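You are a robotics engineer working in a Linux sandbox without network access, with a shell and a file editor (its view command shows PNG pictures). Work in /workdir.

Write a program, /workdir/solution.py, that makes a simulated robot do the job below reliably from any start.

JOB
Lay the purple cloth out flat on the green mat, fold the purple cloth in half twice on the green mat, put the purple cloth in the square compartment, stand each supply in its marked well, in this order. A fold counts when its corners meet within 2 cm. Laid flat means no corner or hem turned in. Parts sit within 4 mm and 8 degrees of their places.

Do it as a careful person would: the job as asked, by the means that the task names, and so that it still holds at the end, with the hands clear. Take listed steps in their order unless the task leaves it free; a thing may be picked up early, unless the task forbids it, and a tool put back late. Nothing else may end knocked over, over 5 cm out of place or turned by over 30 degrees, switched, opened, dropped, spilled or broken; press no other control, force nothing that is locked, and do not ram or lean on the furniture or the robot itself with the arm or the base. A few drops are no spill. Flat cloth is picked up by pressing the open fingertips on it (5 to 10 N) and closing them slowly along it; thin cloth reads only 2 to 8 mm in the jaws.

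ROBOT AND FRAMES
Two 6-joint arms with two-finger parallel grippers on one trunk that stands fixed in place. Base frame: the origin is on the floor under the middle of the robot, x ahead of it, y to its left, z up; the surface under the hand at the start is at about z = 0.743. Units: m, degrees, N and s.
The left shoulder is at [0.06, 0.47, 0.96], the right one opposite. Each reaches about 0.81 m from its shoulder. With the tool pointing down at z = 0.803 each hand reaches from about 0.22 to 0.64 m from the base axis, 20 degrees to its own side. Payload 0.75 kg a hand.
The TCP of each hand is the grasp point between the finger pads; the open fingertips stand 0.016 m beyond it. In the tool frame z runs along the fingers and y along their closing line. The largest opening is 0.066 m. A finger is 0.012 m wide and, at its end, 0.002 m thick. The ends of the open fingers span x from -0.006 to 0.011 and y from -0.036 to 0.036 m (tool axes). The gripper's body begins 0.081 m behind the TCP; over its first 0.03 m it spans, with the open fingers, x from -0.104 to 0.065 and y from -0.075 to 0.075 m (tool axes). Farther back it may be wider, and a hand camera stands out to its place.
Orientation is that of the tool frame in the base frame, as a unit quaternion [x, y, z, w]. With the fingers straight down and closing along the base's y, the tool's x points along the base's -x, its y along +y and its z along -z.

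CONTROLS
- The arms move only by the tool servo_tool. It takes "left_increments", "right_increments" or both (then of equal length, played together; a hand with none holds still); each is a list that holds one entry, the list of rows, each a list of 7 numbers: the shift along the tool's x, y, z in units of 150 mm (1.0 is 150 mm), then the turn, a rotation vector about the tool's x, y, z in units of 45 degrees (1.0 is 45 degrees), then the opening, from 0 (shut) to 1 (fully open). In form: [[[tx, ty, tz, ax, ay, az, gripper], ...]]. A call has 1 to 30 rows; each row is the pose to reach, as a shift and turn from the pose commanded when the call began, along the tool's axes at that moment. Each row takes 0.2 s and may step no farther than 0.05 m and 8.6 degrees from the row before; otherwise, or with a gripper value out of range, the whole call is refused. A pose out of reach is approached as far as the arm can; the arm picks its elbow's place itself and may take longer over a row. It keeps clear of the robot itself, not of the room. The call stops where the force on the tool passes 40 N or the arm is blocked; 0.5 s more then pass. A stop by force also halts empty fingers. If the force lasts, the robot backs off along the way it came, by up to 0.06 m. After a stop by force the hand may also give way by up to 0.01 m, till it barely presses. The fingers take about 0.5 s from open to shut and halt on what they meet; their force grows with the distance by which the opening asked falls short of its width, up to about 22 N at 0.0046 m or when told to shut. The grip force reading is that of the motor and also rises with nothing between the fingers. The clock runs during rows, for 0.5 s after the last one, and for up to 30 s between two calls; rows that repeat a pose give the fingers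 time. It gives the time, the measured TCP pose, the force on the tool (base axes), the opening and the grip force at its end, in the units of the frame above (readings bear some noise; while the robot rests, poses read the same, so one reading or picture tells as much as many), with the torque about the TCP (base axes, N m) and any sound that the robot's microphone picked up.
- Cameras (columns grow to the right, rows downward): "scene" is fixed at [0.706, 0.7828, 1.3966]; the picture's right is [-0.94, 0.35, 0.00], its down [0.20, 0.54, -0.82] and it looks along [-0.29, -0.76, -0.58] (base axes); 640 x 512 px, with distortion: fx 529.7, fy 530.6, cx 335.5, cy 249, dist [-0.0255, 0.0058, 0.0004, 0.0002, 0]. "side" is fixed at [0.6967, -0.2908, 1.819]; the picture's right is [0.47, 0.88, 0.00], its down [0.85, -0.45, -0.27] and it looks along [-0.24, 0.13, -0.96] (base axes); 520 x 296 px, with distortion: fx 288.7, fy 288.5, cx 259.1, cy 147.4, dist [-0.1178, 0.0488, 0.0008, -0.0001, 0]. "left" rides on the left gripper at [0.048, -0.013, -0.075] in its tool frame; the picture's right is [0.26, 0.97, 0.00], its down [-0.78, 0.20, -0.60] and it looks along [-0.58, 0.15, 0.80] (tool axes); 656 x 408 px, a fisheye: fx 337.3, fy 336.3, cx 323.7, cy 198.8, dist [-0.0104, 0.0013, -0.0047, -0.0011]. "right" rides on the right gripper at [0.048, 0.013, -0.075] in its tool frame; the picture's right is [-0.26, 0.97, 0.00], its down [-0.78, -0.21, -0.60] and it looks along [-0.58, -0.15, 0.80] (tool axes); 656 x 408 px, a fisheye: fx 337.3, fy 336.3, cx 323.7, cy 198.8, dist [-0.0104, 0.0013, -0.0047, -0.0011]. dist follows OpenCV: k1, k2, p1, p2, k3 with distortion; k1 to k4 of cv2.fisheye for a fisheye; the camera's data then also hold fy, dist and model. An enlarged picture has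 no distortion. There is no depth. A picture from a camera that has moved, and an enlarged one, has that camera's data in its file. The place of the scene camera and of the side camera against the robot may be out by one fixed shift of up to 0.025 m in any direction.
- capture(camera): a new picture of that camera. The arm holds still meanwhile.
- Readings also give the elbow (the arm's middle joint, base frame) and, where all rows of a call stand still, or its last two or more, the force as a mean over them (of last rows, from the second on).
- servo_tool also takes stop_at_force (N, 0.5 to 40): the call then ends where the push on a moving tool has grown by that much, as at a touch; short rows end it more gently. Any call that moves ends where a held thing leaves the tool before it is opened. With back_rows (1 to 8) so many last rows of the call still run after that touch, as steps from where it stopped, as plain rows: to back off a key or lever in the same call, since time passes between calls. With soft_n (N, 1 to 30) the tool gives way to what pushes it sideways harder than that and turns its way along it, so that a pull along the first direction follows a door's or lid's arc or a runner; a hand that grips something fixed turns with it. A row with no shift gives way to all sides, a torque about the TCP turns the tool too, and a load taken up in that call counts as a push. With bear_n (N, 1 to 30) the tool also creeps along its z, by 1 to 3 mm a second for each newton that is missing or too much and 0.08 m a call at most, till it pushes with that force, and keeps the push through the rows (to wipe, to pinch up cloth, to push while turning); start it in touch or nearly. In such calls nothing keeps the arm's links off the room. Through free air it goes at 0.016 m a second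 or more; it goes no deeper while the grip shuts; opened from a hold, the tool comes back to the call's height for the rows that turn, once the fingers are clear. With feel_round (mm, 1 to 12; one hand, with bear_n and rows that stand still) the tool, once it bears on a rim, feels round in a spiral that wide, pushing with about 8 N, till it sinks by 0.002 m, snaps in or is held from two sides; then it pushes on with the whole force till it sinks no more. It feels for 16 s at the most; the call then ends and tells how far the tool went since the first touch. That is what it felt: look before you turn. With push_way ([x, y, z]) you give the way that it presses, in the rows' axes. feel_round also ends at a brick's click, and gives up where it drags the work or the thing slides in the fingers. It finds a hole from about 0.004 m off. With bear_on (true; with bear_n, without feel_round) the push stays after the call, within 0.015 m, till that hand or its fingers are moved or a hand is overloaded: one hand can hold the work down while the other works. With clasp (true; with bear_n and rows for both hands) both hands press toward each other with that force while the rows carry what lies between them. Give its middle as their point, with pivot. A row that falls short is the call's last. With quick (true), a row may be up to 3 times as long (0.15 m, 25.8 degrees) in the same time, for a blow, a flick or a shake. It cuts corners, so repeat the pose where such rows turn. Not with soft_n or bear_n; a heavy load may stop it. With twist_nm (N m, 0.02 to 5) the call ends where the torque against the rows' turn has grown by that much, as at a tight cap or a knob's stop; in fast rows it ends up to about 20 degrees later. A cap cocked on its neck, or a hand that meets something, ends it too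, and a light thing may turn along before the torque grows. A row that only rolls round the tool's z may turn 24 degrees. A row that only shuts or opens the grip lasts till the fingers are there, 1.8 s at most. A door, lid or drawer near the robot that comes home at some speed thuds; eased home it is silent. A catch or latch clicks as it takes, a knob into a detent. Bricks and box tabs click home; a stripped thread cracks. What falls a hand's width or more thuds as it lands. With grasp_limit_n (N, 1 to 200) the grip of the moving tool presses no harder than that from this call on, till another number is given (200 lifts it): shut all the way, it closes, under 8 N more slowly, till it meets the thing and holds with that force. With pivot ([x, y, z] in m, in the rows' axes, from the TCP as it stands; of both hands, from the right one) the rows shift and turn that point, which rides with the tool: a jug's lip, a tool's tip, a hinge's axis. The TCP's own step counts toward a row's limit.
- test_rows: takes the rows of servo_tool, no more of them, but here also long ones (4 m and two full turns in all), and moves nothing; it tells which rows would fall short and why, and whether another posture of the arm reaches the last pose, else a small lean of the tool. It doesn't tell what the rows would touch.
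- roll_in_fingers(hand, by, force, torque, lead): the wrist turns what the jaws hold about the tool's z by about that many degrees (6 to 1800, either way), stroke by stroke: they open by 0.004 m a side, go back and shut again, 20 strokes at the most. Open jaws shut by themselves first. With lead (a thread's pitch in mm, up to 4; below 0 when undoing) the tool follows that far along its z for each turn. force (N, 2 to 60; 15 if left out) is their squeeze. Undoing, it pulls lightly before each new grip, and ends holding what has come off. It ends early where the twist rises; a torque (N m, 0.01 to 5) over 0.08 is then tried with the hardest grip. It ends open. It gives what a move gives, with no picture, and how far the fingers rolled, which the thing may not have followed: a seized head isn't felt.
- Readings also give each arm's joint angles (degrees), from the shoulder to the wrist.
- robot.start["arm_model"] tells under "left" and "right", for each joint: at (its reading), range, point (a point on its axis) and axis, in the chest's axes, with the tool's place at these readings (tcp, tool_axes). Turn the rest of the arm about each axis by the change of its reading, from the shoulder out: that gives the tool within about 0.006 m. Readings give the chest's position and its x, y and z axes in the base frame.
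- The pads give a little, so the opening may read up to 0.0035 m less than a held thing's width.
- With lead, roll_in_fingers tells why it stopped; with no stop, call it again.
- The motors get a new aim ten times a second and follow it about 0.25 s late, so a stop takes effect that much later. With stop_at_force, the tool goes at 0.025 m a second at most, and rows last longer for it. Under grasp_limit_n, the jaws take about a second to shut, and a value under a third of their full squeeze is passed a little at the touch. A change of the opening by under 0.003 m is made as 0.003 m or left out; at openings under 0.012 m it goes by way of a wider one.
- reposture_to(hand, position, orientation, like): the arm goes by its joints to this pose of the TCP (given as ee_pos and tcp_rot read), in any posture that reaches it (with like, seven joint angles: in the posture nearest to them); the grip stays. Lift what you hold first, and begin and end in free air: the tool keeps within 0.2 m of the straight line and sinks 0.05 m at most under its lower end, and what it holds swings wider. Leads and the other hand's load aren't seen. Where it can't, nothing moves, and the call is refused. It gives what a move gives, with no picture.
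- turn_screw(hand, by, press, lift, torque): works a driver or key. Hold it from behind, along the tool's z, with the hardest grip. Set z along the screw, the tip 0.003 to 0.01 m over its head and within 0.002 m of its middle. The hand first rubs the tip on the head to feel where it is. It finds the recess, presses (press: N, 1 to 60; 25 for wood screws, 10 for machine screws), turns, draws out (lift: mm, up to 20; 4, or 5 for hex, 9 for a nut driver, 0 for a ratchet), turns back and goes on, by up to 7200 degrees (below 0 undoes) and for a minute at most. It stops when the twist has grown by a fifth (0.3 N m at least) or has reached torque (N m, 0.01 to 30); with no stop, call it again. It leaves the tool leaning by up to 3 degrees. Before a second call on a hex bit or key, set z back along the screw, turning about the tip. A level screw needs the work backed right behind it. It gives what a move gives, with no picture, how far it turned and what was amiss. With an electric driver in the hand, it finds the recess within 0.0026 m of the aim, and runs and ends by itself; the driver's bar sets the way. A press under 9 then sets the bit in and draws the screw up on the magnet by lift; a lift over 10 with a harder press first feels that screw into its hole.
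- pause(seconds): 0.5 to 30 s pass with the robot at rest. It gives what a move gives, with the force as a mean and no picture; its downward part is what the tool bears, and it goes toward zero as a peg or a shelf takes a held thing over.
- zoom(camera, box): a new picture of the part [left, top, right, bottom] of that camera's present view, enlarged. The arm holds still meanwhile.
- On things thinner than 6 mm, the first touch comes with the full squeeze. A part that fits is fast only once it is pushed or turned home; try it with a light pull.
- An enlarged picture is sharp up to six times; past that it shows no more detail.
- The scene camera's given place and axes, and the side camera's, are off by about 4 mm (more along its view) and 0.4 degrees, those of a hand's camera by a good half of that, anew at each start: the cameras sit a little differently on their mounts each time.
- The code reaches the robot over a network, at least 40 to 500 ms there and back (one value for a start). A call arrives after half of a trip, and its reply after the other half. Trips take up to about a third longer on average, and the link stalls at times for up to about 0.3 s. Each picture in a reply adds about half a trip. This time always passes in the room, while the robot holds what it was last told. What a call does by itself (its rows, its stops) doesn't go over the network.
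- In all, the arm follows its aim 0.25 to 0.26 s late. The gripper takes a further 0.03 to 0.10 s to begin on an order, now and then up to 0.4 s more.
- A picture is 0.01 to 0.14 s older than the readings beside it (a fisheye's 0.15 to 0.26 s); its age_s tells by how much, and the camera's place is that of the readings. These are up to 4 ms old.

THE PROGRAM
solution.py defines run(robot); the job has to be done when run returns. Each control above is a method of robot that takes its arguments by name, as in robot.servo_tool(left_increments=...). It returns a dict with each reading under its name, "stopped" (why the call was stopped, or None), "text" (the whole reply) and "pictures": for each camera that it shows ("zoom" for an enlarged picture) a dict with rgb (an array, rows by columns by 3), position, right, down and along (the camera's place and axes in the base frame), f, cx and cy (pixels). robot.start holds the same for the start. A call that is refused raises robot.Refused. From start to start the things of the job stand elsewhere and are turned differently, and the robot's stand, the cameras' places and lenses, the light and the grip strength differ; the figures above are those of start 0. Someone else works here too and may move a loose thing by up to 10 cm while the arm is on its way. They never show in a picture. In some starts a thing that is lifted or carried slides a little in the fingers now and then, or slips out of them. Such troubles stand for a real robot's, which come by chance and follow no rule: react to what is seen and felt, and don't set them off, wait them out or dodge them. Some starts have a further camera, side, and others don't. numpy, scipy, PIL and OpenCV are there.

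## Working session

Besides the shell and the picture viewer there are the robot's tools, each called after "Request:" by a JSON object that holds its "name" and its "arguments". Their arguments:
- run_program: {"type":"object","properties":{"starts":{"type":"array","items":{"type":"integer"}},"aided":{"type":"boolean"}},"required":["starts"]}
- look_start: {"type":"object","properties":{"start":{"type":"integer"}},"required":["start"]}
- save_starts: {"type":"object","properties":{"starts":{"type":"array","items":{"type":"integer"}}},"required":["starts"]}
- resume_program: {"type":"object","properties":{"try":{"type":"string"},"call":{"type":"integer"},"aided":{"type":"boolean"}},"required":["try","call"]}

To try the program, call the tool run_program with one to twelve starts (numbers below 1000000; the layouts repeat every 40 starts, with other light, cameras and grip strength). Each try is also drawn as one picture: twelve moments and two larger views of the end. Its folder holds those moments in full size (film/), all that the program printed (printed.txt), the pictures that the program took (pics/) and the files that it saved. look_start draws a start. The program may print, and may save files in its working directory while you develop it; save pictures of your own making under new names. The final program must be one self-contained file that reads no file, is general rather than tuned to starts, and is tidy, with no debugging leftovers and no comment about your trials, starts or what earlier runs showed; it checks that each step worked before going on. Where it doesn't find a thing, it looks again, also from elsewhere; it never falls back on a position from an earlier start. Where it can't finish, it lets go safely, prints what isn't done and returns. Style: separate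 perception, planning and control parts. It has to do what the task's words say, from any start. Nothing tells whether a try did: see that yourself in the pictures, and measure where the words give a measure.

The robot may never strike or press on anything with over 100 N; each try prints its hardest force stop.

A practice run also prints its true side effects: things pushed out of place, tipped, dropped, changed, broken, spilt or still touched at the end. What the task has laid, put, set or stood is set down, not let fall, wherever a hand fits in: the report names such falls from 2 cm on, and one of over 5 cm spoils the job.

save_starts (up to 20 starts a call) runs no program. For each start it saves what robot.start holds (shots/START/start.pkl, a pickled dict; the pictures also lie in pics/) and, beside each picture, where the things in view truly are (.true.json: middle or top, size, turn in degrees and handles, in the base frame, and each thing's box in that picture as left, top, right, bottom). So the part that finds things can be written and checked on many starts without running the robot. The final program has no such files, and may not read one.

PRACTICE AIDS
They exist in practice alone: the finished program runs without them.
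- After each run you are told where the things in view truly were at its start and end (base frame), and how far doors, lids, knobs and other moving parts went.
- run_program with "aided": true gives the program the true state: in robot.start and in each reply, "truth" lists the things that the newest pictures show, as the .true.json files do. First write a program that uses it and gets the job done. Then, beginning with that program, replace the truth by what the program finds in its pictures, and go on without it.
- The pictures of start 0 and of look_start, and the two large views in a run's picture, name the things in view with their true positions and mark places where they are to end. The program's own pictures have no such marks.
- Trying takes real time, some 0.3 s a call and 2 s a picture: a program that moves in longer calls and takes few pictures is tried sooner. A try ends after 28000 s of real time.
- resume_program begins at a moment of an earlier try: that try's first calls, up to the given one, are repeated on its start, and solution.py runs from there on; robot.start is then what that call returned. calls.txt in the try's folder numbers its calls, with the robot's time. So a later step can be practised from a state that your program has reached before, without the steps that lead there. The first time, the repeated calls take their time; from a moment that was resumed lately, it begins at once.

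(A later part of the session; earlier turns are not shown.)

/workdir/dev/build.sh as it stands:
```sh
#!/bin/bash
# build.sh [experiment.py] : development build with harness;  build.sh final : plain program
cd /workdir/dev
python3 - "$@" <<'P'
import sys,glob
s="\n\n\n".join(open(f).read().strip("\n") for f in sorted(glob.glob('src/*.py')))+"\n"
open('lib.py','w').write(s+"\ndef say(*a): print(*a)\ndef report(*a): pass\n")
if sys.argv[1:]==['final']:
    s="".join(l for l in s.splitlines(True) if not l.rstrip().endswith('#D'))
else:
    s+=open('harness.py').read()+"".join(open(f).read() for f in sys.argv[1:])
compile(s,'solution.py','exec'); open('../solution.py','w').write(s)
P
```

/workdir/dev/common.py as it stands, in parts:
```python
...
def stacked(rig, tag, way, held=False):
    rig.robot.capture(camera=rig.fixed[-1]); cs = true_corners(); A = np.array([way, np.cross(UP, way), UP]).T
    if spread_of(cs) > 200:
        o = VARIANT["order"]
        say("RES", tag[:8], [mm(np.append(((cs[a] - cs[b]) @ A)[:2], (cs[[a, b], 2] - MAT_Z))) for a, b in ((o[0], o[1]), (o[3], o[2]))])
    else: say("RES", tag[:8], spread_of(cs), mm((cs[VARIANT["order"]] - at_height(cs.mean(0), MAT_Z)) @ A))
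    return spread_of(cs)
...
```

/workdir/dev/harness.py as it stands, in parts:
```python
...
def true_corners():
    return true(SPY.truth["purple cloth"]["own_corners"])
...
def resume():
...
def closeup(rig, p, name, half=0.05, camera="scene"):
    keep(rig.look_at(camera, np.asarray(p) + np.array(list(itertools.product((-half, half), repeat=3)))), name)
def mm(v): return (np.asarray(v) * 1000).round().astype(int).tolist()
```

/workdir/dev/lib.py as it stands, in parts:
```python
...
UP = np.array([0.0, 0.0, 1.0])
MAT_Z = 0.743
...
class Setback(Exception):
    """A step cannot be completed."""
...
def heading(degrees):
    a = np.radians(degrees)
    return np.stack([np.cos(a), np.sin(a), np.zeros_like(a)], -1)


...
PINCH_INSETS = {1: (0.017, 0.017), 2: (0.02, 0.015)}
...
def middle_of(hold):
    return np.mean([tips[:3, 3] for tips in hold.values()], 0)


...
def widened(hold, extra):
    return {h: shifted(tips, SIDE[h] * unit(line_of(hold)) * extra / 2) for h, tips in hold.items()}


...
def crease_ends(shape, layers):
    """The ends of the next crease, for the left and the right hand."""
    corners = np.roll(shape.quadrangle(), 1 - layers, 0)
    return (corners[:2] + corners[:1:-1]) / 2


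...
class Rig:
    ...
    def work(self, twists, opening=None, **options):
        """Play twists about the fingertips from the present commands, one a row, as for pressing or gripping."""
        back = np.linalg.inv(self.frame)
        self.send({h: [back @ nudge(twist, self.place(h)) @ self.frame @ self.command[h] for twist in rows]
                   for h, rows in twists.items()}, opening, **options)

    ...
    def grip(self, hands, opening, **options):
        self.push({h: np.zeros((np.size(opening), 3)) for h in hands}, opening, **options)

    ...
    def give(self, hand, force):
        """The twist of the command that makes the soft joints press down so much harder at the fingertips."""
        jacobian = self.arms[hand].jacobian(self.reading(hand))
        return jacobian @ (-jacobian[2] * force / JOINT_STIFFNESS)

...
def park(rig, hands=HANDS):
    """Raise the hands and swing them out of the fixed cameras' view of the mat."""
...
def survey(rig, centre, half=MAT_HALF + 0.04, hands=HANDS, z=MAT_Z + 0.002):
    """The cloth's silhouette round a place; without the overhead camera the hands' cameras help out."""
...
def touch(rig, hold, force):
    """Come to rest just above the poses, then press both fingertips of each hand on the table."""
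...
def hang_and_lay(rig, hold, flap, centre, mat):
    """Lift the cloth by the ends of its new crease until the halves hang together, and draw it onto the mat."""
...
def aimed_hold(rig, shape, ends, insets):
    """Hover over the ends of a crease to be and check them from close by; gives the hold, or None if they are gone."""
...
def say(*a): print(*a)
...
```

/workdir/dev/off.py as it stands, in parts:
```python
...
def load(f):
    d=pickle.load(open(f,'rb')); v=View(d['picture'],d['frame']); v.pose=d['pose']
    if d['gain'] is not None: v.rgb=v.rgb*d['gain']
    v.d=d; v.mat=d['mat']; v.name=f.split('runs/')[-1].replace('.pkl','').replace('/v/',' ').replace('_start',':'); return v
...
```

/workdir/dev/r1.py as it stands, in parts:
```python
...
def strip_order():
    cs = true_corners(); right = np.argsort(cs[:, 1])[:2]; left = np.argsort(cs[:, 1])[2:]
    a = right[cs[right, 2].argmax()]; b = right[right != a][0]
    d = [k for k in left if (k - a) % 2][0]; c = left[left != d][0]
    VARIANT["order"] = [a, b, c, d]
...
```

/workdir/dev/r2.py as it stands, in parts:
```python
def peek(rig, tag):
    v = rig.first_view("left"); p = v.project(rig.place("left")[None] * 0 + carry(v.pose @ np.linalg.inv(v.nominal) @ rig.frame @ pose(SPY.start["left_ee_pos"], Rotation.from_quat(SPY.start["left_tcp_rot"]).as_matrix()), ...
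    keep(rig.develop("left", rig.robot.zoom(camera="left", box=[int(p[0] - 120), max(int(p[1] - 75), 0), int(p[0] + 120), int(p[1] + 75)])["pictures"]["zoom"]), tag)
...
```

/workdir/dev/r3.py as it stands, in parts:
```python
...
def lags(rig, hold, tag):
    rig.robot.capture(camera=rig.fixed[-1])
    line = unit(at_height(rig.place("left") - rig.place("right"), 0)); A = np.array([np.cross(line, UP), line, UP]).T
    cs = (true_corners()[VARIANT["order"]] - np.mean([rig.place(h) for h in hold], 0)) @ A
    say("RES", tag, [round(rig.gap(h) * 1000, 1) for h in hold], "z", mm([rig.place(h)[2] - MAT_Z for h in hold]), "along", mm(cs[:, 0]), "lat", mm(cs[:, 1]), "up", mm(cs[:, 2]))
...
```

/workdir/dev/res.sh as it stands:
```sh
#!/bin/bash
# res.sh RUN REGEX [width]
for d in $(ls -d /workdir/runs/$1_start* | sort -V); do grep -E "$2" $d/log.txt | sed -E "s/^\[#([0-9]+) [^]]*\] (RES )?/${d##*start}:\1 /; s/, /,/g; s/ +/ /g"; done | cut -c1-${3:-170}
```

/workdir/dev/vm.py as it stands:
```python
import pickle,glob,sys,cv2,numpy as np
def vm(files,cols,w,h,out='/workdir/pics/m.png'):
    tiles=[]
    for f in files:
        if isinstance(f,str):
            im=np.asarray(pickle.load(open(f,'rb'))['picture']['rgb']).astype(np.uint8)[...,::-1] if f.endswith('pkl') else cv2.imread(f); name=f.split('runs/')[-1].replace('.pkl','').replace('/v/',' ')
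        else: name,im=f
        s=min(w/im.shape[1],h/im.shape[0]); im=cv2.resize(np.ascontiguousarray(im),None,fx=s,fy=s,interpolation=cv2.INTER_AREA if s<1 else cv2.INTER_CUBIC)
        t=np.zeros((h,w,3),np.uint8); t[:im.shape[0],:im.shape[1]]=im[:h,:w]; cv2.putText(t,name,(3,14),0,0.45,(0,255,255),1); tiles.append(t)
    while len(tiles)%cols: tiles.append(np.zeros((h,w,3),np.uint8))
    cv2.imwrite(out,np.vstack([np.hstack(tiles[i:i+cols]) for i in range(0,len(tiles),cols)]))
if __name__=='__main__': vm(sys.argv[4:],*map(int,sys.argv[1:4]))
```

View /workdir/pics/m.png

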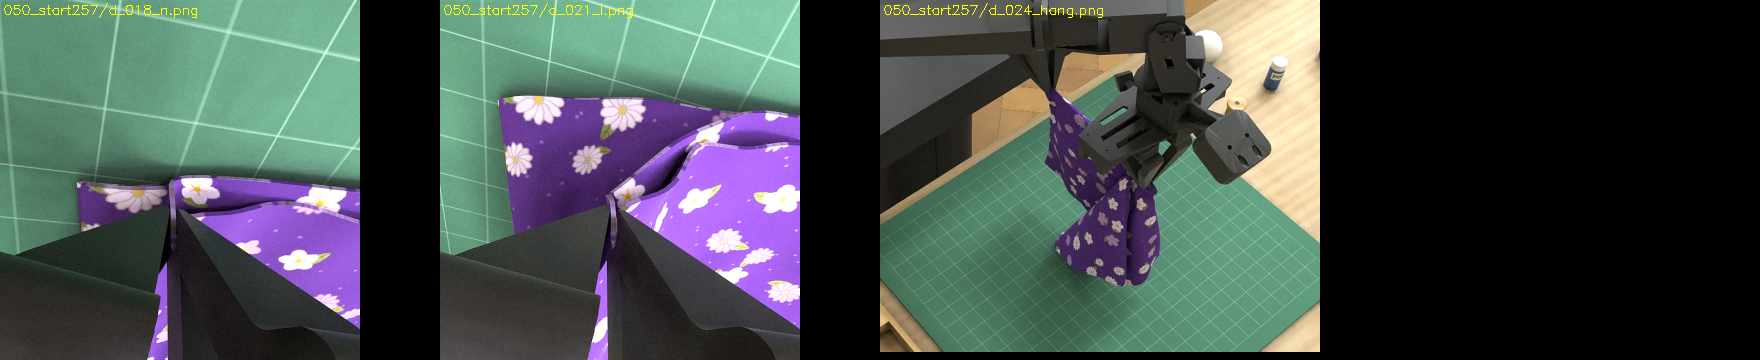

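```bash
cd /workdir/dev; sed -i "s/049_start257/050_start257/; s/(8<=n<=15 or 31<=n<=40)/(5<=n<=23)/; s/if n==34.*/print('     ',r['left_joint angles'],r['left_elbow'],r['right_joint angles'],r['left_grip_force'],r['right_grip_force'])/" /tmp/x.py; cat > /tmp/x.py <<'E'
import pickle,glob,numpy as np
from scipy.spatial.transform import Rotation as R
np.set_printoptions(suppress=True,precision=1,linewidth=200)
E=pickle.load(open('/workdir/runs/050_start257/log.pkl','rb'))
for n,name,kw,r in E:
    if name=='servo_tool' and (5<=n<=23):
        s='%d '%n
        for h in ('left','right'):
            rows=np.array(kw.get(h+'_increments',[[[0]*7]])[0]); Rm=R.from_quat(r[h+'_tcp_rot']).as_matrix()
            s+=' | %d d%s r%s pos%s F%s g%.1f %.0f'%(len(rows),Rm@rows[-1,:3]*150,Rm@rows[-1,3:6]*45,(np.array(r[h+'_ee_pos'])-[0.4,0,0.743])*1000,np.array(r[h+'_force']).round(),r[h+'_opening']*1000,r[h+'_grip_force'])
        print(s, bool(r['stopped']), r['left_joint angles'])
E
python3 - < /tmp/x.py
```

```text
6  | 18 d[  41.1 -542.3 -298.4] r[  6.3 -19.5  -1.1] pos[-76.8 -57.   41.7] F[-1.  5. -1.] g42.2 0 | 18 d[  99.2  442.4 -194.5] r[ 4.7  3.6 -1.7] pos[ 61.  -71.9  48.9] F[-0. -1.  0.] g41.9 0 False [70.1, 59.2, 0.0, 48.3, -21.1, 70.5, 72.3]
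9  | 3 d[ -0.4  -3.2 -19.4] r[-0.2 -0.2  0.2] pos[-74.9 -63.1  23.5] F[ 1. -1. -1.] g42.2 0 | 3 d[  1.2   0.4 -20.2] r[ 0.2 -0.3 -0.3] pos[ 62.6 -73.6  28.4] F[-0.  0.  0.] g41.9 0 False [70.1, 62.5, 0.0, 45.3, -21.3, 69.8, 72.9]
10  | 3 d[-1.9  1.6  0.3] r[0.1 0.1 0.1] pos[-79.2 -59.1  18.7] F[-1.  0. -1.] g42.2 0 | 3 d[-0.   1.6  1.1] r[ 0.1 -0.1  0. ] pos[ 63.2 -71.2  31.3] F[ 3.  2. -0.] g41.9 0 False [70.4, 62.2, 0.0, 46.9, -21.3, 69.5, 73.5]
11  | 2 d[ -3.6   4.6 -28.7] r[0.9 1.3 0.4] pos[-78.1 -62.9  17.1] F[ 0. -1.  7.] g42.6 1 | 2 d[ -4.8  -5.8 -32. ] r[-1.6  1.1  0.2] pos[ 63.9 -71.5  20.2] F[-1.  0.  9.] g41.9 0 False [70.3, 62.4, 0.0, 46.8, -21.1, 68.2, 73.8]
12  | 1 d[-0.9  0.7 -2.1] r[0.8 0.3 0.1] pos[-78.1 -62.4  16.8] F[-2.  5.  8.] g42.2 0 | 1 d[0. 0. 0.] r[0. 0. 0.] pos[ 63.8 -71.5  20. ] F[ 1. -1. 12.] g41.9 0 False [70.3, 62.4, 0.0, 46.8, -21.2, 68.3, 73.8]
13  | 1 d[-0.6  0.5 -1.4] r[0.6 0.2 0.1] pos[-78.  -62.4  16.5] F[-2.  7.  9.] g42.2 0 | 1 d[0. 0. 0.] r[0. 0. 0.] pos[ 63.7 -71.5  19.9] F[-1. -0. 12.] g41.9 0 False [70.3, 62.8, 0.0, 46.0, -21.1, 69.1, 73.8]
14  | 6 d[ 0.1 11.7  3.2] r[ 6.6 -0.1  0.1] pos[-77.6 -49.6  17.9] F[-3.  8.  1.] g14.2 0 | 6 d[ 0.3 11.3  1.9] r[ 6.6 -0.2  0. ] pos[ 64.7 -60.5  21.1] F[-0. -1.  6.] g15.5 1 True [70.6, 66.6, 0.0, 38.7, -22.5, 79.0, 71.5]
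15  | 1 d[-3.8 -0.3 -3.4] r[ 0.3  0.5 -0.5] pos[-77.3 -49.7  16.5] F[  4. -11.   6.] g13.9 0 | 1 d[-1.7 -0.7 -5.5] r[-0.2  0.3  0.1] pos[ 65.5 -59.8  21. ] F[4. 3. 7.] g15.5 1 False [70.6, 66.3, 0.0, 39.5, -22.7, 78.2, 71.4]
16  | 4 d[ 2.8 -5.7  6.9] r[-0.4 -0.9 -0.2] pos[-77.8 -57.   26. ] F[ 0. -1.  0.] g2.0 31 | 4 d[ 1.8 -1.2  6.4] r[ 0.8 -0.4 -0.2] pos[ 65.3 -59.3  22. ] F[6. 6. 5.] g7.3 14 False [70.9, 67.1, 0.0, 35.9, -22.5, 80.3, 70.7]
19  | 4 d[ 3.3 24.3 62.5] r[-14.3  -1.3   0.5] pos[-77.  -44.5  71.1] F[ 3. -9. -2.] g2.0 31 | 4 d[-1.8 21.9 36.6] r[-10.9   0.7   0.4] pos[ 65.  -47.   70.8] F[-8. -8.  0.] g4.0 3 False [69.3, 48.7, 0.0, 63.4, -21.6, 60.2, 76.5]
22  | 9 d[-25.5  -0.7 139.2] r[ 0.4 -8.1 -1.4] pos[-84.3 -37.9 211.8] F[-0. -1. -3.] g2.0 31 | 9 d[-25.4  -1.5 164.9] r[ 1.8 -9.7  0.5] pos[ 60.2 -47.9 205.7] F[ 2.  1. -3.] g2.6 31 False [72.3, 37.0, 0.0, 59.5, -27.5, 73.9, 74.1]
```

```bash
cd /workdir/dev; ./res.sh 039 "pinch 2|hanging|folded|released" 170 | grep -v "hanging .*1[5-7][0-9],-1[3-6][0-9]\],.*1[5-7][0-9],-1[3-6][0-9]\]\]$" | grep "^2"; ./res.sh 046 "." 150 | grep -v "step\|force\|REPLY\|shove\|edge"; grep -n "^TIP" src/*
```

```text
281:133 released [[3,5,13,1],[-11,12,10,9]]
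281:148 pinch 2 14.0 62 5.0 [8.6,3.7] [[-145,76],[-152,77],[134,69],[146,80]]
281:150 hanging [8.4,3.7] [[-28,63,-146],[2,55,-164],[10,39,-155],[14,59,-161]]
281:157 released 31 [[10,11,14],[-7,-2,1],[-5,-13,1],[3,3,1]]
282:131 released [[3,6,11,2],[0,3,7,1]]
282:143 pinch 2 14.0 54 0.0 [8.7,3.0] [[-147,76],[-155,78],[143,88],[147,88]]
282:145 hanging [8.7,3.0] [[-18,92,-138],[-8,94,-156],[6,85,-155],[15,85,-153]]
282:154 released 22 [[9,5,10],[-8,1,4],[-7,-8,1],[6,1,1]]
283:162 released [[1,-9,14,1],[-13,-14,15,1]]
284:155 released [[0,8,4,1],[5,1,18,1]]
284:167 pinch 2 14.0 62 0.0 [8.7,7.2] [[-140,80],[-151,78],[146,77],[143,73]]
284:169 hanging [8.7,3.3] [[-6,65,-146],[8,53,-164],[6,46,-162],[27,47,-154]]
284:176 released 119 [[29,54,2],[-31,-48,-8],[-15,-37,-1],[15,31,1]]
287:138 released [[3,5,16,2],[-17,12,6,1]]
287:150 pinch 2 14.0 62 5.0 [9.9,3.3] [[-145,70],[-152,70],[130,62],[142,77]]
287:152 hanging [9.9,3.3] [[-20,64,-146],[-34,16,-172],[4,8,-168],[19,59,-155]]
287:159 released 114 [[20,57,15],[-33,-40,2],[-5,-54,6],[18,38,9]]
289:151 released [[2,-3,7,5],[0,-6,5,1]]
289:161 pinch 2 14.0 58 5.0 [4.0,3.1] [[-145,87],[-143,89],[141,85],[133,85]]
289:163 hanging [4.0,3.1] [[-23,93,-142],[-1,89,-142],[2,62,-158],[13,74,-140]]
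289:170 released 35 [[1,13,6],[2,13,4],[-11,-19,3],[7,-6,1]]
291:121 released [[0,10,10,1],[-1,4,7,4]]
291:131 pinch 2 14.0 54 5.0 [9.1,3.6] [[-140,69],[-151,68],[144,85],[148,86]]
291:133 hanging [9.1,3.6] [[-35,69,-134],[-23,12,-177],[15,27,-177],[8,81,-158]]
291:140 released 102 [[29,37,5],[-23,-47,-1],[-25,-37,-3],[20,46,1]]
292:144 released [[-2,6,6,1],[1,1,4,3]]
292:156 pinch 2 14.0 58 0.0 [8.4,4.7] [[-142,73],[-151,69],[148,80],[148,78]]
292:158 hanging [8.4,4.3] [[-8,86,-132],[7,81,-151],[11,96,-151],[24,94,-145]]
292:165 released 23 [[11,1,12],[-8,-7,2],[-7,1,1],[5,4,3]]
294:142 released [[2,2,12,1],[-3,4,2,1]]
294:153 pinch 2 14.0 54 0.0 [3.6,3.2] [[-143,66],[-150,65],[145,88],[149,90]]
294:155 hanging [3.6,3.2] [[-23,72,-142],[-5,68,-155],[-4,79,-156],[19,85,-156]]
294:164 released 17 [[6,-1,18],[-4,-7,5],[-3,1,4],[1,7,4]]
296:125 released [[0,-4,15,11],[3,-13,10,10]]
296:137 pinch 2 14.0 62 0.0 [3.8,3.2] [[-142,79],[-139,79],[140,76],[126,74]]
296:139 hanging [3.8,3.2] [[-19,86,-137],[-8,83,-137],[18,68,-149],[20,76,-126]]
296:146 released 30 [[3,6,25],[-1,3,18],[-13,-7,3],[12,-1,9]]
297:113 released [[1,2,3,1],[-1,1,8,2]]
297:128 pinch 2 14.0 54 5.0 [4.2,7.5] [[-145,85],[-154,83],[146,80],[147,81]]
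297:130 hanging [3.9,7.5] [[-25,104,-131],[-5,102,-151],[8,78,-153],[14,81,-148]]
297:139 released 32 [[8,14,1],[-6,11,1],[-5,-14,1],[3,-10,1]]
257:0 RESUME /workdir/runs/044_start257/log.pkl
257:2 CHECKPOINT resumed
257:12 touch [34.3,34.3] d 136 z [4,1] T -3 [[-165,87,-1],[-170,86,-3],[166,84,-3],[168,84,0]]
257:18 ten [9.6,8.9] d 136 z [4,2] T -2 [[-155,83,-3],[-161,82,-4],[159,81,-4],[156,83,-1]]
257:21 shut [2.6,4.0] d 135 z [6,2] T -3 [[-150,84,-5],[-160,83,-5],[160,81,-5],[153,85,-2]]
257:24 up [2.6,3.3] d 134 z [56,43] T 0 [[-133,85,-58],[-143,83,-57],[153,69,-56],[138,81,-55]]
257:39 drawn out T 10
257:43 reset [[-2,0,2,1],[-12,-10,4,1]]
257:50 touch [35.6,36.3] d 135 z [4,2] T 4 [[-163,88,-3],[-162,85,-3],[174,75,-3],[165,87,-1]]
257:56 ten [8.9,9.6] d 136 z [4,4] T 2 [[-153,82,-2],[-154,81,-3],[164,74,-3],[151,87,0]]
257:59 shut [2.6,3.6] d 136 z [9,3] T -4 [[-148,86,-9],[-151,84,-9],[167,70,-8],[154,85,-6]]
257:62 up [2.6,3.6] d 137 z [42,48] T -1 [[-138,81,-41],[-140,79,-41],[152,72,-41],[138,86,-37]]
257:79 drawn out T 9
257:83 reset [[-1,-4,2,1],[-13,-9,5,1]]
257:90 touch [45.9,45.5] d 135 z [4,1] T -3 [[-165,86,-2],[-162,85,-3],[172,74,-3],[166,88,1]]
257:96 ten [9.2,8.6] d 134 z [5,1] T -3 [[-150,87,-3],[-147,87,-4],[155,74,-4],[150,88,1]]
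257:99 shut [2.6,4.0] d 134 z [9,6] T 5 [[-142,94,-8],[-139,95,-9],[160,70,-8],[154,84,-6]]
257:102 up [2.6,4.0] d 136 z [45,47] T -5 [[-138,85,-43],[-135,86,-44],[150,70,-44],[141,85,-41]]
257:103 END
src/20_view.py:135:TIP = np.array([0.0033, 0.0, 0.017])
```

```bash
cd /workdir/dev; cat > r4.py <<'E'
def two_pinch(rig, shape, first, mid, second, f1, f2, grip):
    global PINCH_OPENING
    say("RES TRIAL", mm([first, mid, second]), f1, f2, grip)
    PINCH_OPENING = first
    try: hold = aimed_hold(rig, shape, crease_ends(shape, 2), PINCH_INSETS[2])
    finally: PINCH_OPENING = 0.046
    if not hold: park(rig); raise Setback("gone")
    lags(rig, hold, " before")
    touch(rig, hold, f1)
    if mid:
        rig.grip(hold, np.linspace(first - 0.004, mid, 5))
        ups = {h: np.pad(UP * 0.007, (0, 3)) - rig.give(h, f1) for h in hold}
        rig.work({h: [up * 0.6] + [up] * 4 for h, up in ups.items()}, [mid] * 3 + [second])
        lags(rig, hold, " rucked")
        if PEEK: peek(rig, "p"); closeup(rig, middle_of(hold), "p", 0.08)
        touch(rig, hold, f2)
    if PEEK: peek(rig, "q")
    rig.grip(hold, np.linspace(second - 0.004, 0.01, 11))
    rig.work({h: [-rig.give(h, f2 * ease) for ease in (0.2, 0.4, 0.6, 0.8)] for h in hold}, 0.0, grasp_limit_n=grip)
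    lags(rig, hold, " shut"); peek(rig, "s")
    return hold
E
cat > x.py <<'E'
PEEK = True
def experiment(robot):
    rig, mat = resume(); shape = survey(rig, mat); strip_order()
    hold = two_pinch(rig, shape, 0.065, 0.044, 0.058, 11.0, 7.0, 200)
    hang_and_lay(rig, widened(hold, 0.002), 0.028, np.array([max(0.37, mat[0] - 0.10), mat[1] - 0.09, MAT_Z + 0.01]), mat)
    stacked(rig, "folded", heading(0.0)); closeup(rig, true_corners().mean(0) + [0.08, -0.08, 0], "f", 0.1)
E
./build.sh common.py r1.py r2.py r3.py r4.py x.py
```

```text
(no output)
```

Request:
{"name": "resume_program", "arguments": {"try": "038_start257", "call": 119, "aided": true}}

```text
start 257: the program ran to its end; ended at 233 s after 37 calls; force stops 0; side effects: none; picture: runs/051_start257/film.png
truly, at the start (base frame, m): purple cloth middle [0.533, 0.312, 0.766], its own corners [[0.482, 0.407, 0.741], [0.488, 0.288, 0.741], [0.468, 0.223, 0.741], [0.558, 0.383, 0.756]], 18% lying open; green mat top [0.425, -0.04, 0.743], turned -90.0 degrees; square compartment top [0.452, -0.395, 0.745], turned -90.0 degrees; small foam ball middle [0.276, 0.293, 0.762], turned -73.0 degrees; small glue pot middle [0.319, 0.213, 0.761], turned 55.0 degrees; blue pin tube middle [0.369, 0.327, 0.764], turned 68.0 degrees; red ribbon roll middle [0.388, 0.434, 0.755], turned 10.0 degrees; gold thread bobbin middle [0.379, 0.236, 0.76], turned 75.0 degrees
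truly, at the end (base frame, m): purple cloth middle [0.377, -0.121, 0.747], its own corners [[0.301, -0.034, 0.745], [0.304, -0.036, 0.748], [0.305, -0.038, 0.744], [0.3, -0.041, 0.745]], 26% lying open; green mat top [0.425, -0.04, 0.743], turned -90.0 degrees; square compartment top [0.452, -0.395, 0.745], turned -90.0 degrees; small foam ball middle [0.276, 0.293, 0.762], turned -73.0 degrees; small glue pot middle [0.319, 0.213, 0.761], turned 55.0 degrees; blue pin tube middle [0.369, 0.327, 0.764], turned 68.0 degrees; red ribbon roll middle [0.388, 0.434, 0.755], turned 10.0 degrees; gold thread bobbin middle [0.379, 0.236, 0.76], turned 75.0 degrees; wooden kit case middle [0.41, -0.395, 0.752], turned -90.0 degrees
```

```bash
cd /workdir/dev; ./res.sh 051 "." 170; python3 vm.py 4 440 360 /workdir/runs/051_start257/d_*.png
```

```text
257:0 RESUME /workdir/runs/049_start257/log.pkl
257:2 CHECKPOINT resumed
257:4 TRIAL [65,44,58] 11.0 7.0 200
257:4 tilts [24,4] [392,-68,743]
257:6 edge left -1
257:7 edge right 0
257:8 before [65.0,65.0] z [29,31] along [-167,-173,166,169] lat [80,79,89,88] up [-27,-29,-29,-26]
257:10 step [(12.1,-0.4),(11.9,0.1)]
257:11 step [(10.5,-0.2),(13.2,0.1)]
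257:12 step [(11.2,-0.2),(13.6,0.1)]
257:13 step [(11.1,0.2),(12.7,0.1)]
257:13 force {'l': [0.8,-2.8,4.5],'r': [1.0,0.6,1.4]} [array([-3.5, 7.9,11.1]),array([-4.5,-4.1,12.7])] level [0.2,0.1]
257:16 rucked [57.8,58.1] z [5,2] along [-159,-164,164,167] lat [87,87,83,82] up [0,-2,-2,1]
257:21 step [(9.5,-0.8),(7.1,0.1)]
257:22 step [(4.7,-0.4),(9.4,-0.0)]
257:23 step [(5.4,0.1),(8.3,-0.0)]
257:24 step [(7.6,0.1),(8.6,-0.0)]
257:24 force {'l': [0.7,-1.2,4.6],'r': [0.4,0.1,1.7]} [array([-0.4, 1.2, 7.6]),array([-2.1,-1. , 8.6])] level [0.1,-0.0]
257:28 shut [4.0,5.0] z [4,2] along [-138,-145,139,140] lat [83,83,85,85] up [0,-2,-2,1]
257:31 hang [4.0,3.3] z [189,179] along [-24,-5,-4,2] lat [91,92,90,92] up [-129,-140,-136,-135]
257:36 folded 7 [[2,1,5],[-2,3,2],[-3,-4,2],[3,-1,1]]
257:37 END
```

View /workdir/pics/m.png

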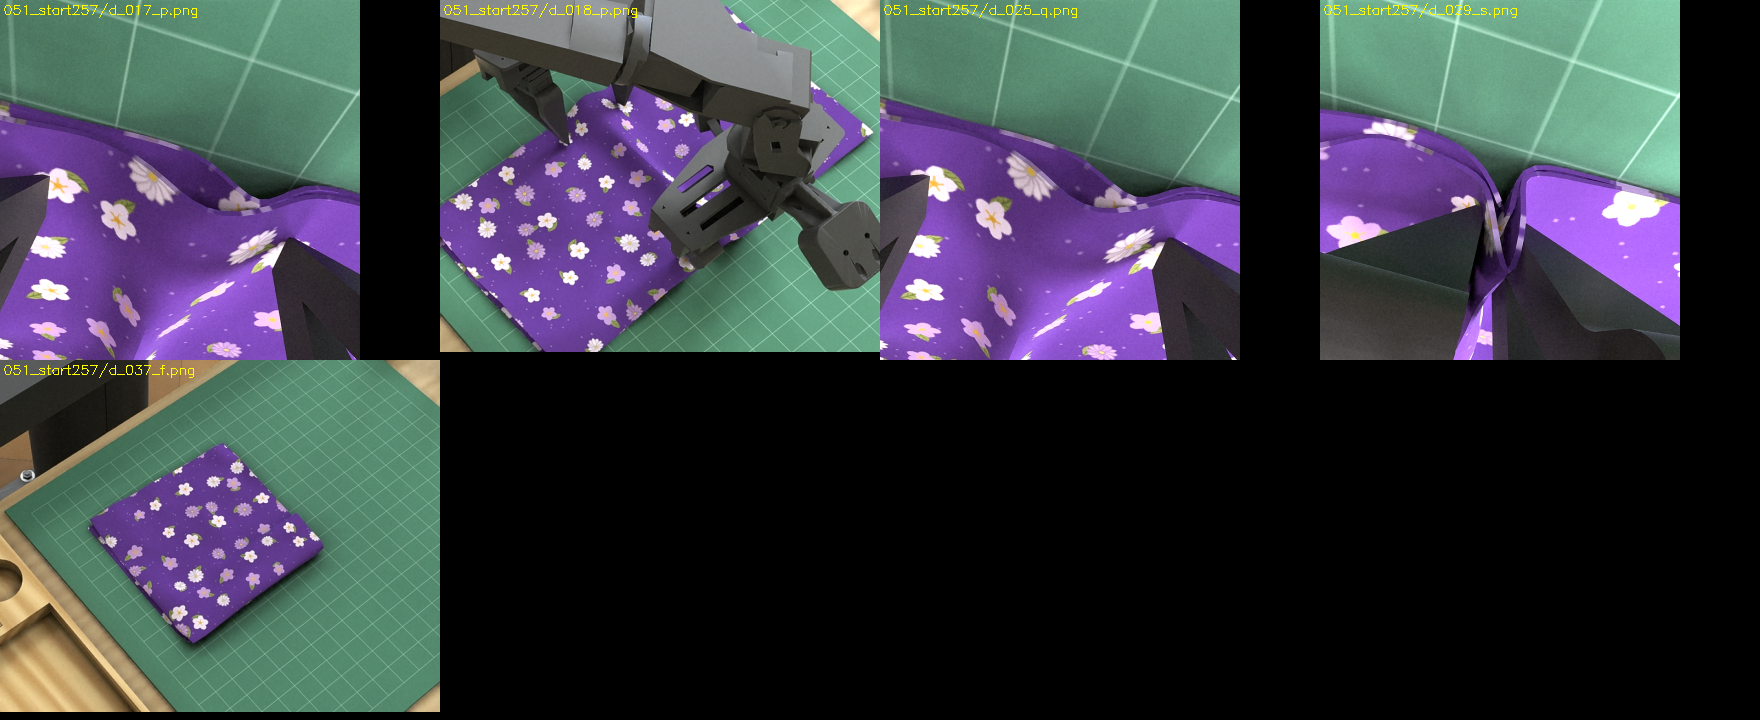

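```bash
cd /workdir/dev; ls; ls src; wc -l src/*; cat r4.py; cat x.py; cat e31.py; cat common.py
```

```text
build.sh
common.py
dry.py
e27.py
e28.py
e29.py
e30.py
e31.py
ed.py
flow.py
fz.py
harness.py
lg.sh
lib.py
nipstat.py
off.py
old
r1.py
r2.py
r3.py
r4.py
res.sh
seq2.py
src
tr.py
vm.py
x.py
10_geometry.py
20_view.py
30_cloth_view.py
35_supply_view.py
40_arm.py
50_cloth_plan.py
55_supply_plan.py
60_rig.py
70_calibrate.py
75_cloth_moves.py
77_cloth_steps.py
80_supply_moves.py
90_main.py
   147 src/10_geometry.py
   252 src/20_view.py
   161 src/30_cloth_view.py
   231 src/35_supply_view.py
   168 src/40_arm.py
   338 src/50_cloth_plan.py
   106 src/55_supply_plan.py
   269 src/60_rig.py
    60 src/70_calibrate.py
   304 src/75_cloth_moves.py
   218 src/77_cloth_steps.py
   271 src/80_supply_moves.py
    23 src/90_main.py
  2548 total
def two_pinch(rig, shape, first, mid, second, f1, f2, grip):
    global PINCH_OPENING
    say("RES TRIAL", mm([first, mid, second]), f1, f2, grip)
    PINCH_OPENING = first
    try: hold = aimed_hold(rig, shape, crease_ends(shape, 2), PINCH_INSETS[2])
    finally: PINCH_OPENING = 0.046
    if not hold: park(rig); raise Setback("gone")
    lags(rig, hold, " before")
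    touch(rig, hold, f1)
    if mid:
        rig.grip(hold, np.linspace(first - 0.004, mid, 5))
        ups = {h: np.pad(UP * 0.007, (0, 3)) - rig.give(h, f1) for h in hold}
        rig.work({h: [up * 0.6] + [up] * 4 for h, up in ups.items()}, [mid] * 3 + [second])
        lags(rig, hold, " rucked")
        if PEEK: peek(rig, "p"); closeup(rig, middle_of(hold), "p", 0.08)
        touch(rig, hold, f2)
    if PEEK: peek(rig, "q")
    rig.grip(hold, np.linspace(second - 0.004, 0.01, 11))
    rig.work({h: [-rig.give(h, f2 * ease) for ease in (0.2, 0.4, 0.6, 0.8)] for h in hold}, 0.0, grasp_limit_n=grip)
    lags(rig, hold, " shut"); peek(rig, "s")
    return hold
PEEK = True
def experiment(robot):
    rig, mat = resume(); shape = survey(rig, mat); strip_order()
    hold = two_pinch(rig, shape, 0.065, 0.044, 0.058, 11.0, 7.0, 200)
    hang_and_lay(rig, widened(hold, 0.002), 0.028, np.array([max(0.37, mat[0] - 0.10), mat[1] - 0.09, MAT_Z + 0.01]), mat)
    stacked(rig, "folded", heading(0.0)); closeup(rig, true_corners().mean(0) + [0.08, -0.08, 0], "f", 0.1)
DEADLINE = 1650
def stow_supplies(rig, bench): pass
def experiment(robot):
    global LEDGE, STACK_HEIGHT
    n = start_number(); LEDGE = (0.009, 0.012, 0.015)[n % 3]; PINCH_INSETS[2] = ((0.0135, 0.015, 0.0165)[n % 3], 0.015); STACK_HEIGHT = (0.0035, 0.005)[n % 2]
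    say("RES variant", mm([LEDGE, STACK_HEIGHT * 10]))
    _main(robot)
TN = dict(zip(SUPPLIES, ("small glue pot", "blue pin tube", "red ribbon roll", "gold thread bobbin", "small foam ball")))
VARIANT = {}
def true_centre(s): return true(SPY.truth[TN[s]]["centre"]) if TN[s] in SPY.truth else np.zeros(3)
def true_tilt(s): return SPY.truth.get(TN[s], {}).get("tilt")
def true_case():
    t = SPY.truth.get("square compartment", dict(top=[0, 0, 0], yaw=0)); yaw = t["yaw"]; yaw = wrap(yaw, 90.0)
    return pose(at_height(true(t["top"]), RIM_Z), turn(UP * math.radians(yaw))) @ pose([-0.153, 0, 0])
def case_error(case): return mm((case - true_case())[:2, 3]) + [round(bearing(case[:3, 0]) - bearing(true_case()[:3, 0]), 1)]
def seat_error(s): return mm(true_centre(s) - well_of(true_case(), s) - UP * (s.height / 2 - WELL_DEPTH))
def spread_of(cs): return mm(length(cs[:, None] - cs).max())
def nipped(rig, nips): say("RES nipped", [(h[0], round(rig.gap(h) * 1000, 1), mm(n.bite), round(tilt_of(n.tips[:3, 2]))) for h, n in nips.items()])
def setback(why): say("RES SETBACK", why, [l.split(" in ")[-1] for l in traceback.format_exc().split("\n") if l.startswith("  File")][1:])
def hanging(rig, hold):
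    closeup(rig, middle_of({h: rig.tips(h) for h in hold}) - UP * 0.07, "hang", 0.13)
    line = unit(line_of({h: rig.tips(h) for h in hold})); A = np.array([np.cross(line, UP), line, UP]).T
    say("RES hanging", [round(rig.gap(h) * 1000, 1) for h in hold], mm((true_corners()[VARIANT["order"]] - np.mean([rig.place(h) for h in hold], 0)) @ A))
def stacked(rig, tag, way, held=False):
    rig.robot.capture(camera=rig.fixed[-1]); cs = true_corners(); A = np.array([way, np.cross(UP, way), UP]).T
    if spread_of(cs) > 200:
        o = VARIANT["order"]
        say("RES", tag[:8], [mm(np.append(((cs[a] - cs[b]) @ A)[:2], (cs[[a, b], 2] - MAT_Z))) for a, b in ((o[0], o[1]), (o[3], o[2]))])
    else: say("RES", tag[:8], spread_of(cs), mm((cs[VARIANT["order"]] - at_height(cs.mean(0), MAT_Z)) @ A))
    return spread_of(cs)
def ordered():
    cs = true_corners(); d = cs - cs.mean(0)
    return cs[[int((d[:, 0] * sx + d[:, 1] * sy).argmax()) for sx, sy in ((-1, 1), (-1, -1), (1, -1), (1, 1))]]
def note_flat():
    "order: top to bottom of the final stack"
    cs = true_corners(); d = cs - cs.mean(0); k = lambda sx, sy: int((d[:, 0] * sx + d[:, 1] * sy).argmax())
    VARIANT["order"] = [k(-1, -1), k(1, -1), k(1, 1), k(-1, 1)]
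def gathered(rig, hold, tag, layers):
    if layers == 1: return say("RES pinch", layers, tag, [round(rig.gap(h) * 1000, 1) for h in hold])
    keep(rig.look("left"), "pinchleft")
    line = unit(line_of(hold)); cs = (true_corners()[VARIANT["order"]] - middle_of(hold)) @ np.array([np.cross(line, UP), line, UP]).T
    say("RES pinch", layers, tag, [round(rig.gap(h) * 1000, 1) for h in hold], mm(cs[:, :2]))
def old_flat(d, mat):
    import glob
    n = int(sorted(glob.glob(d + "/d_*_flat.png"))[0].split("/")[-1][2:5]); vs = []
    for f in sorted(glob.glob(d + "/v/*.pkl")):
        if n - 1 <= int(f.split("/")[-1][:3]) <= n:
            p = pickle.load(open(f, "rb")); v = View(p["picture"], p["frame"]); v.pose = p["pose"]; v.rgb = v.rgb * p["gain"]; vs.append(v)
    return Silhouette(vs, mat, 0.32, MAT_Z + 0.002)
```

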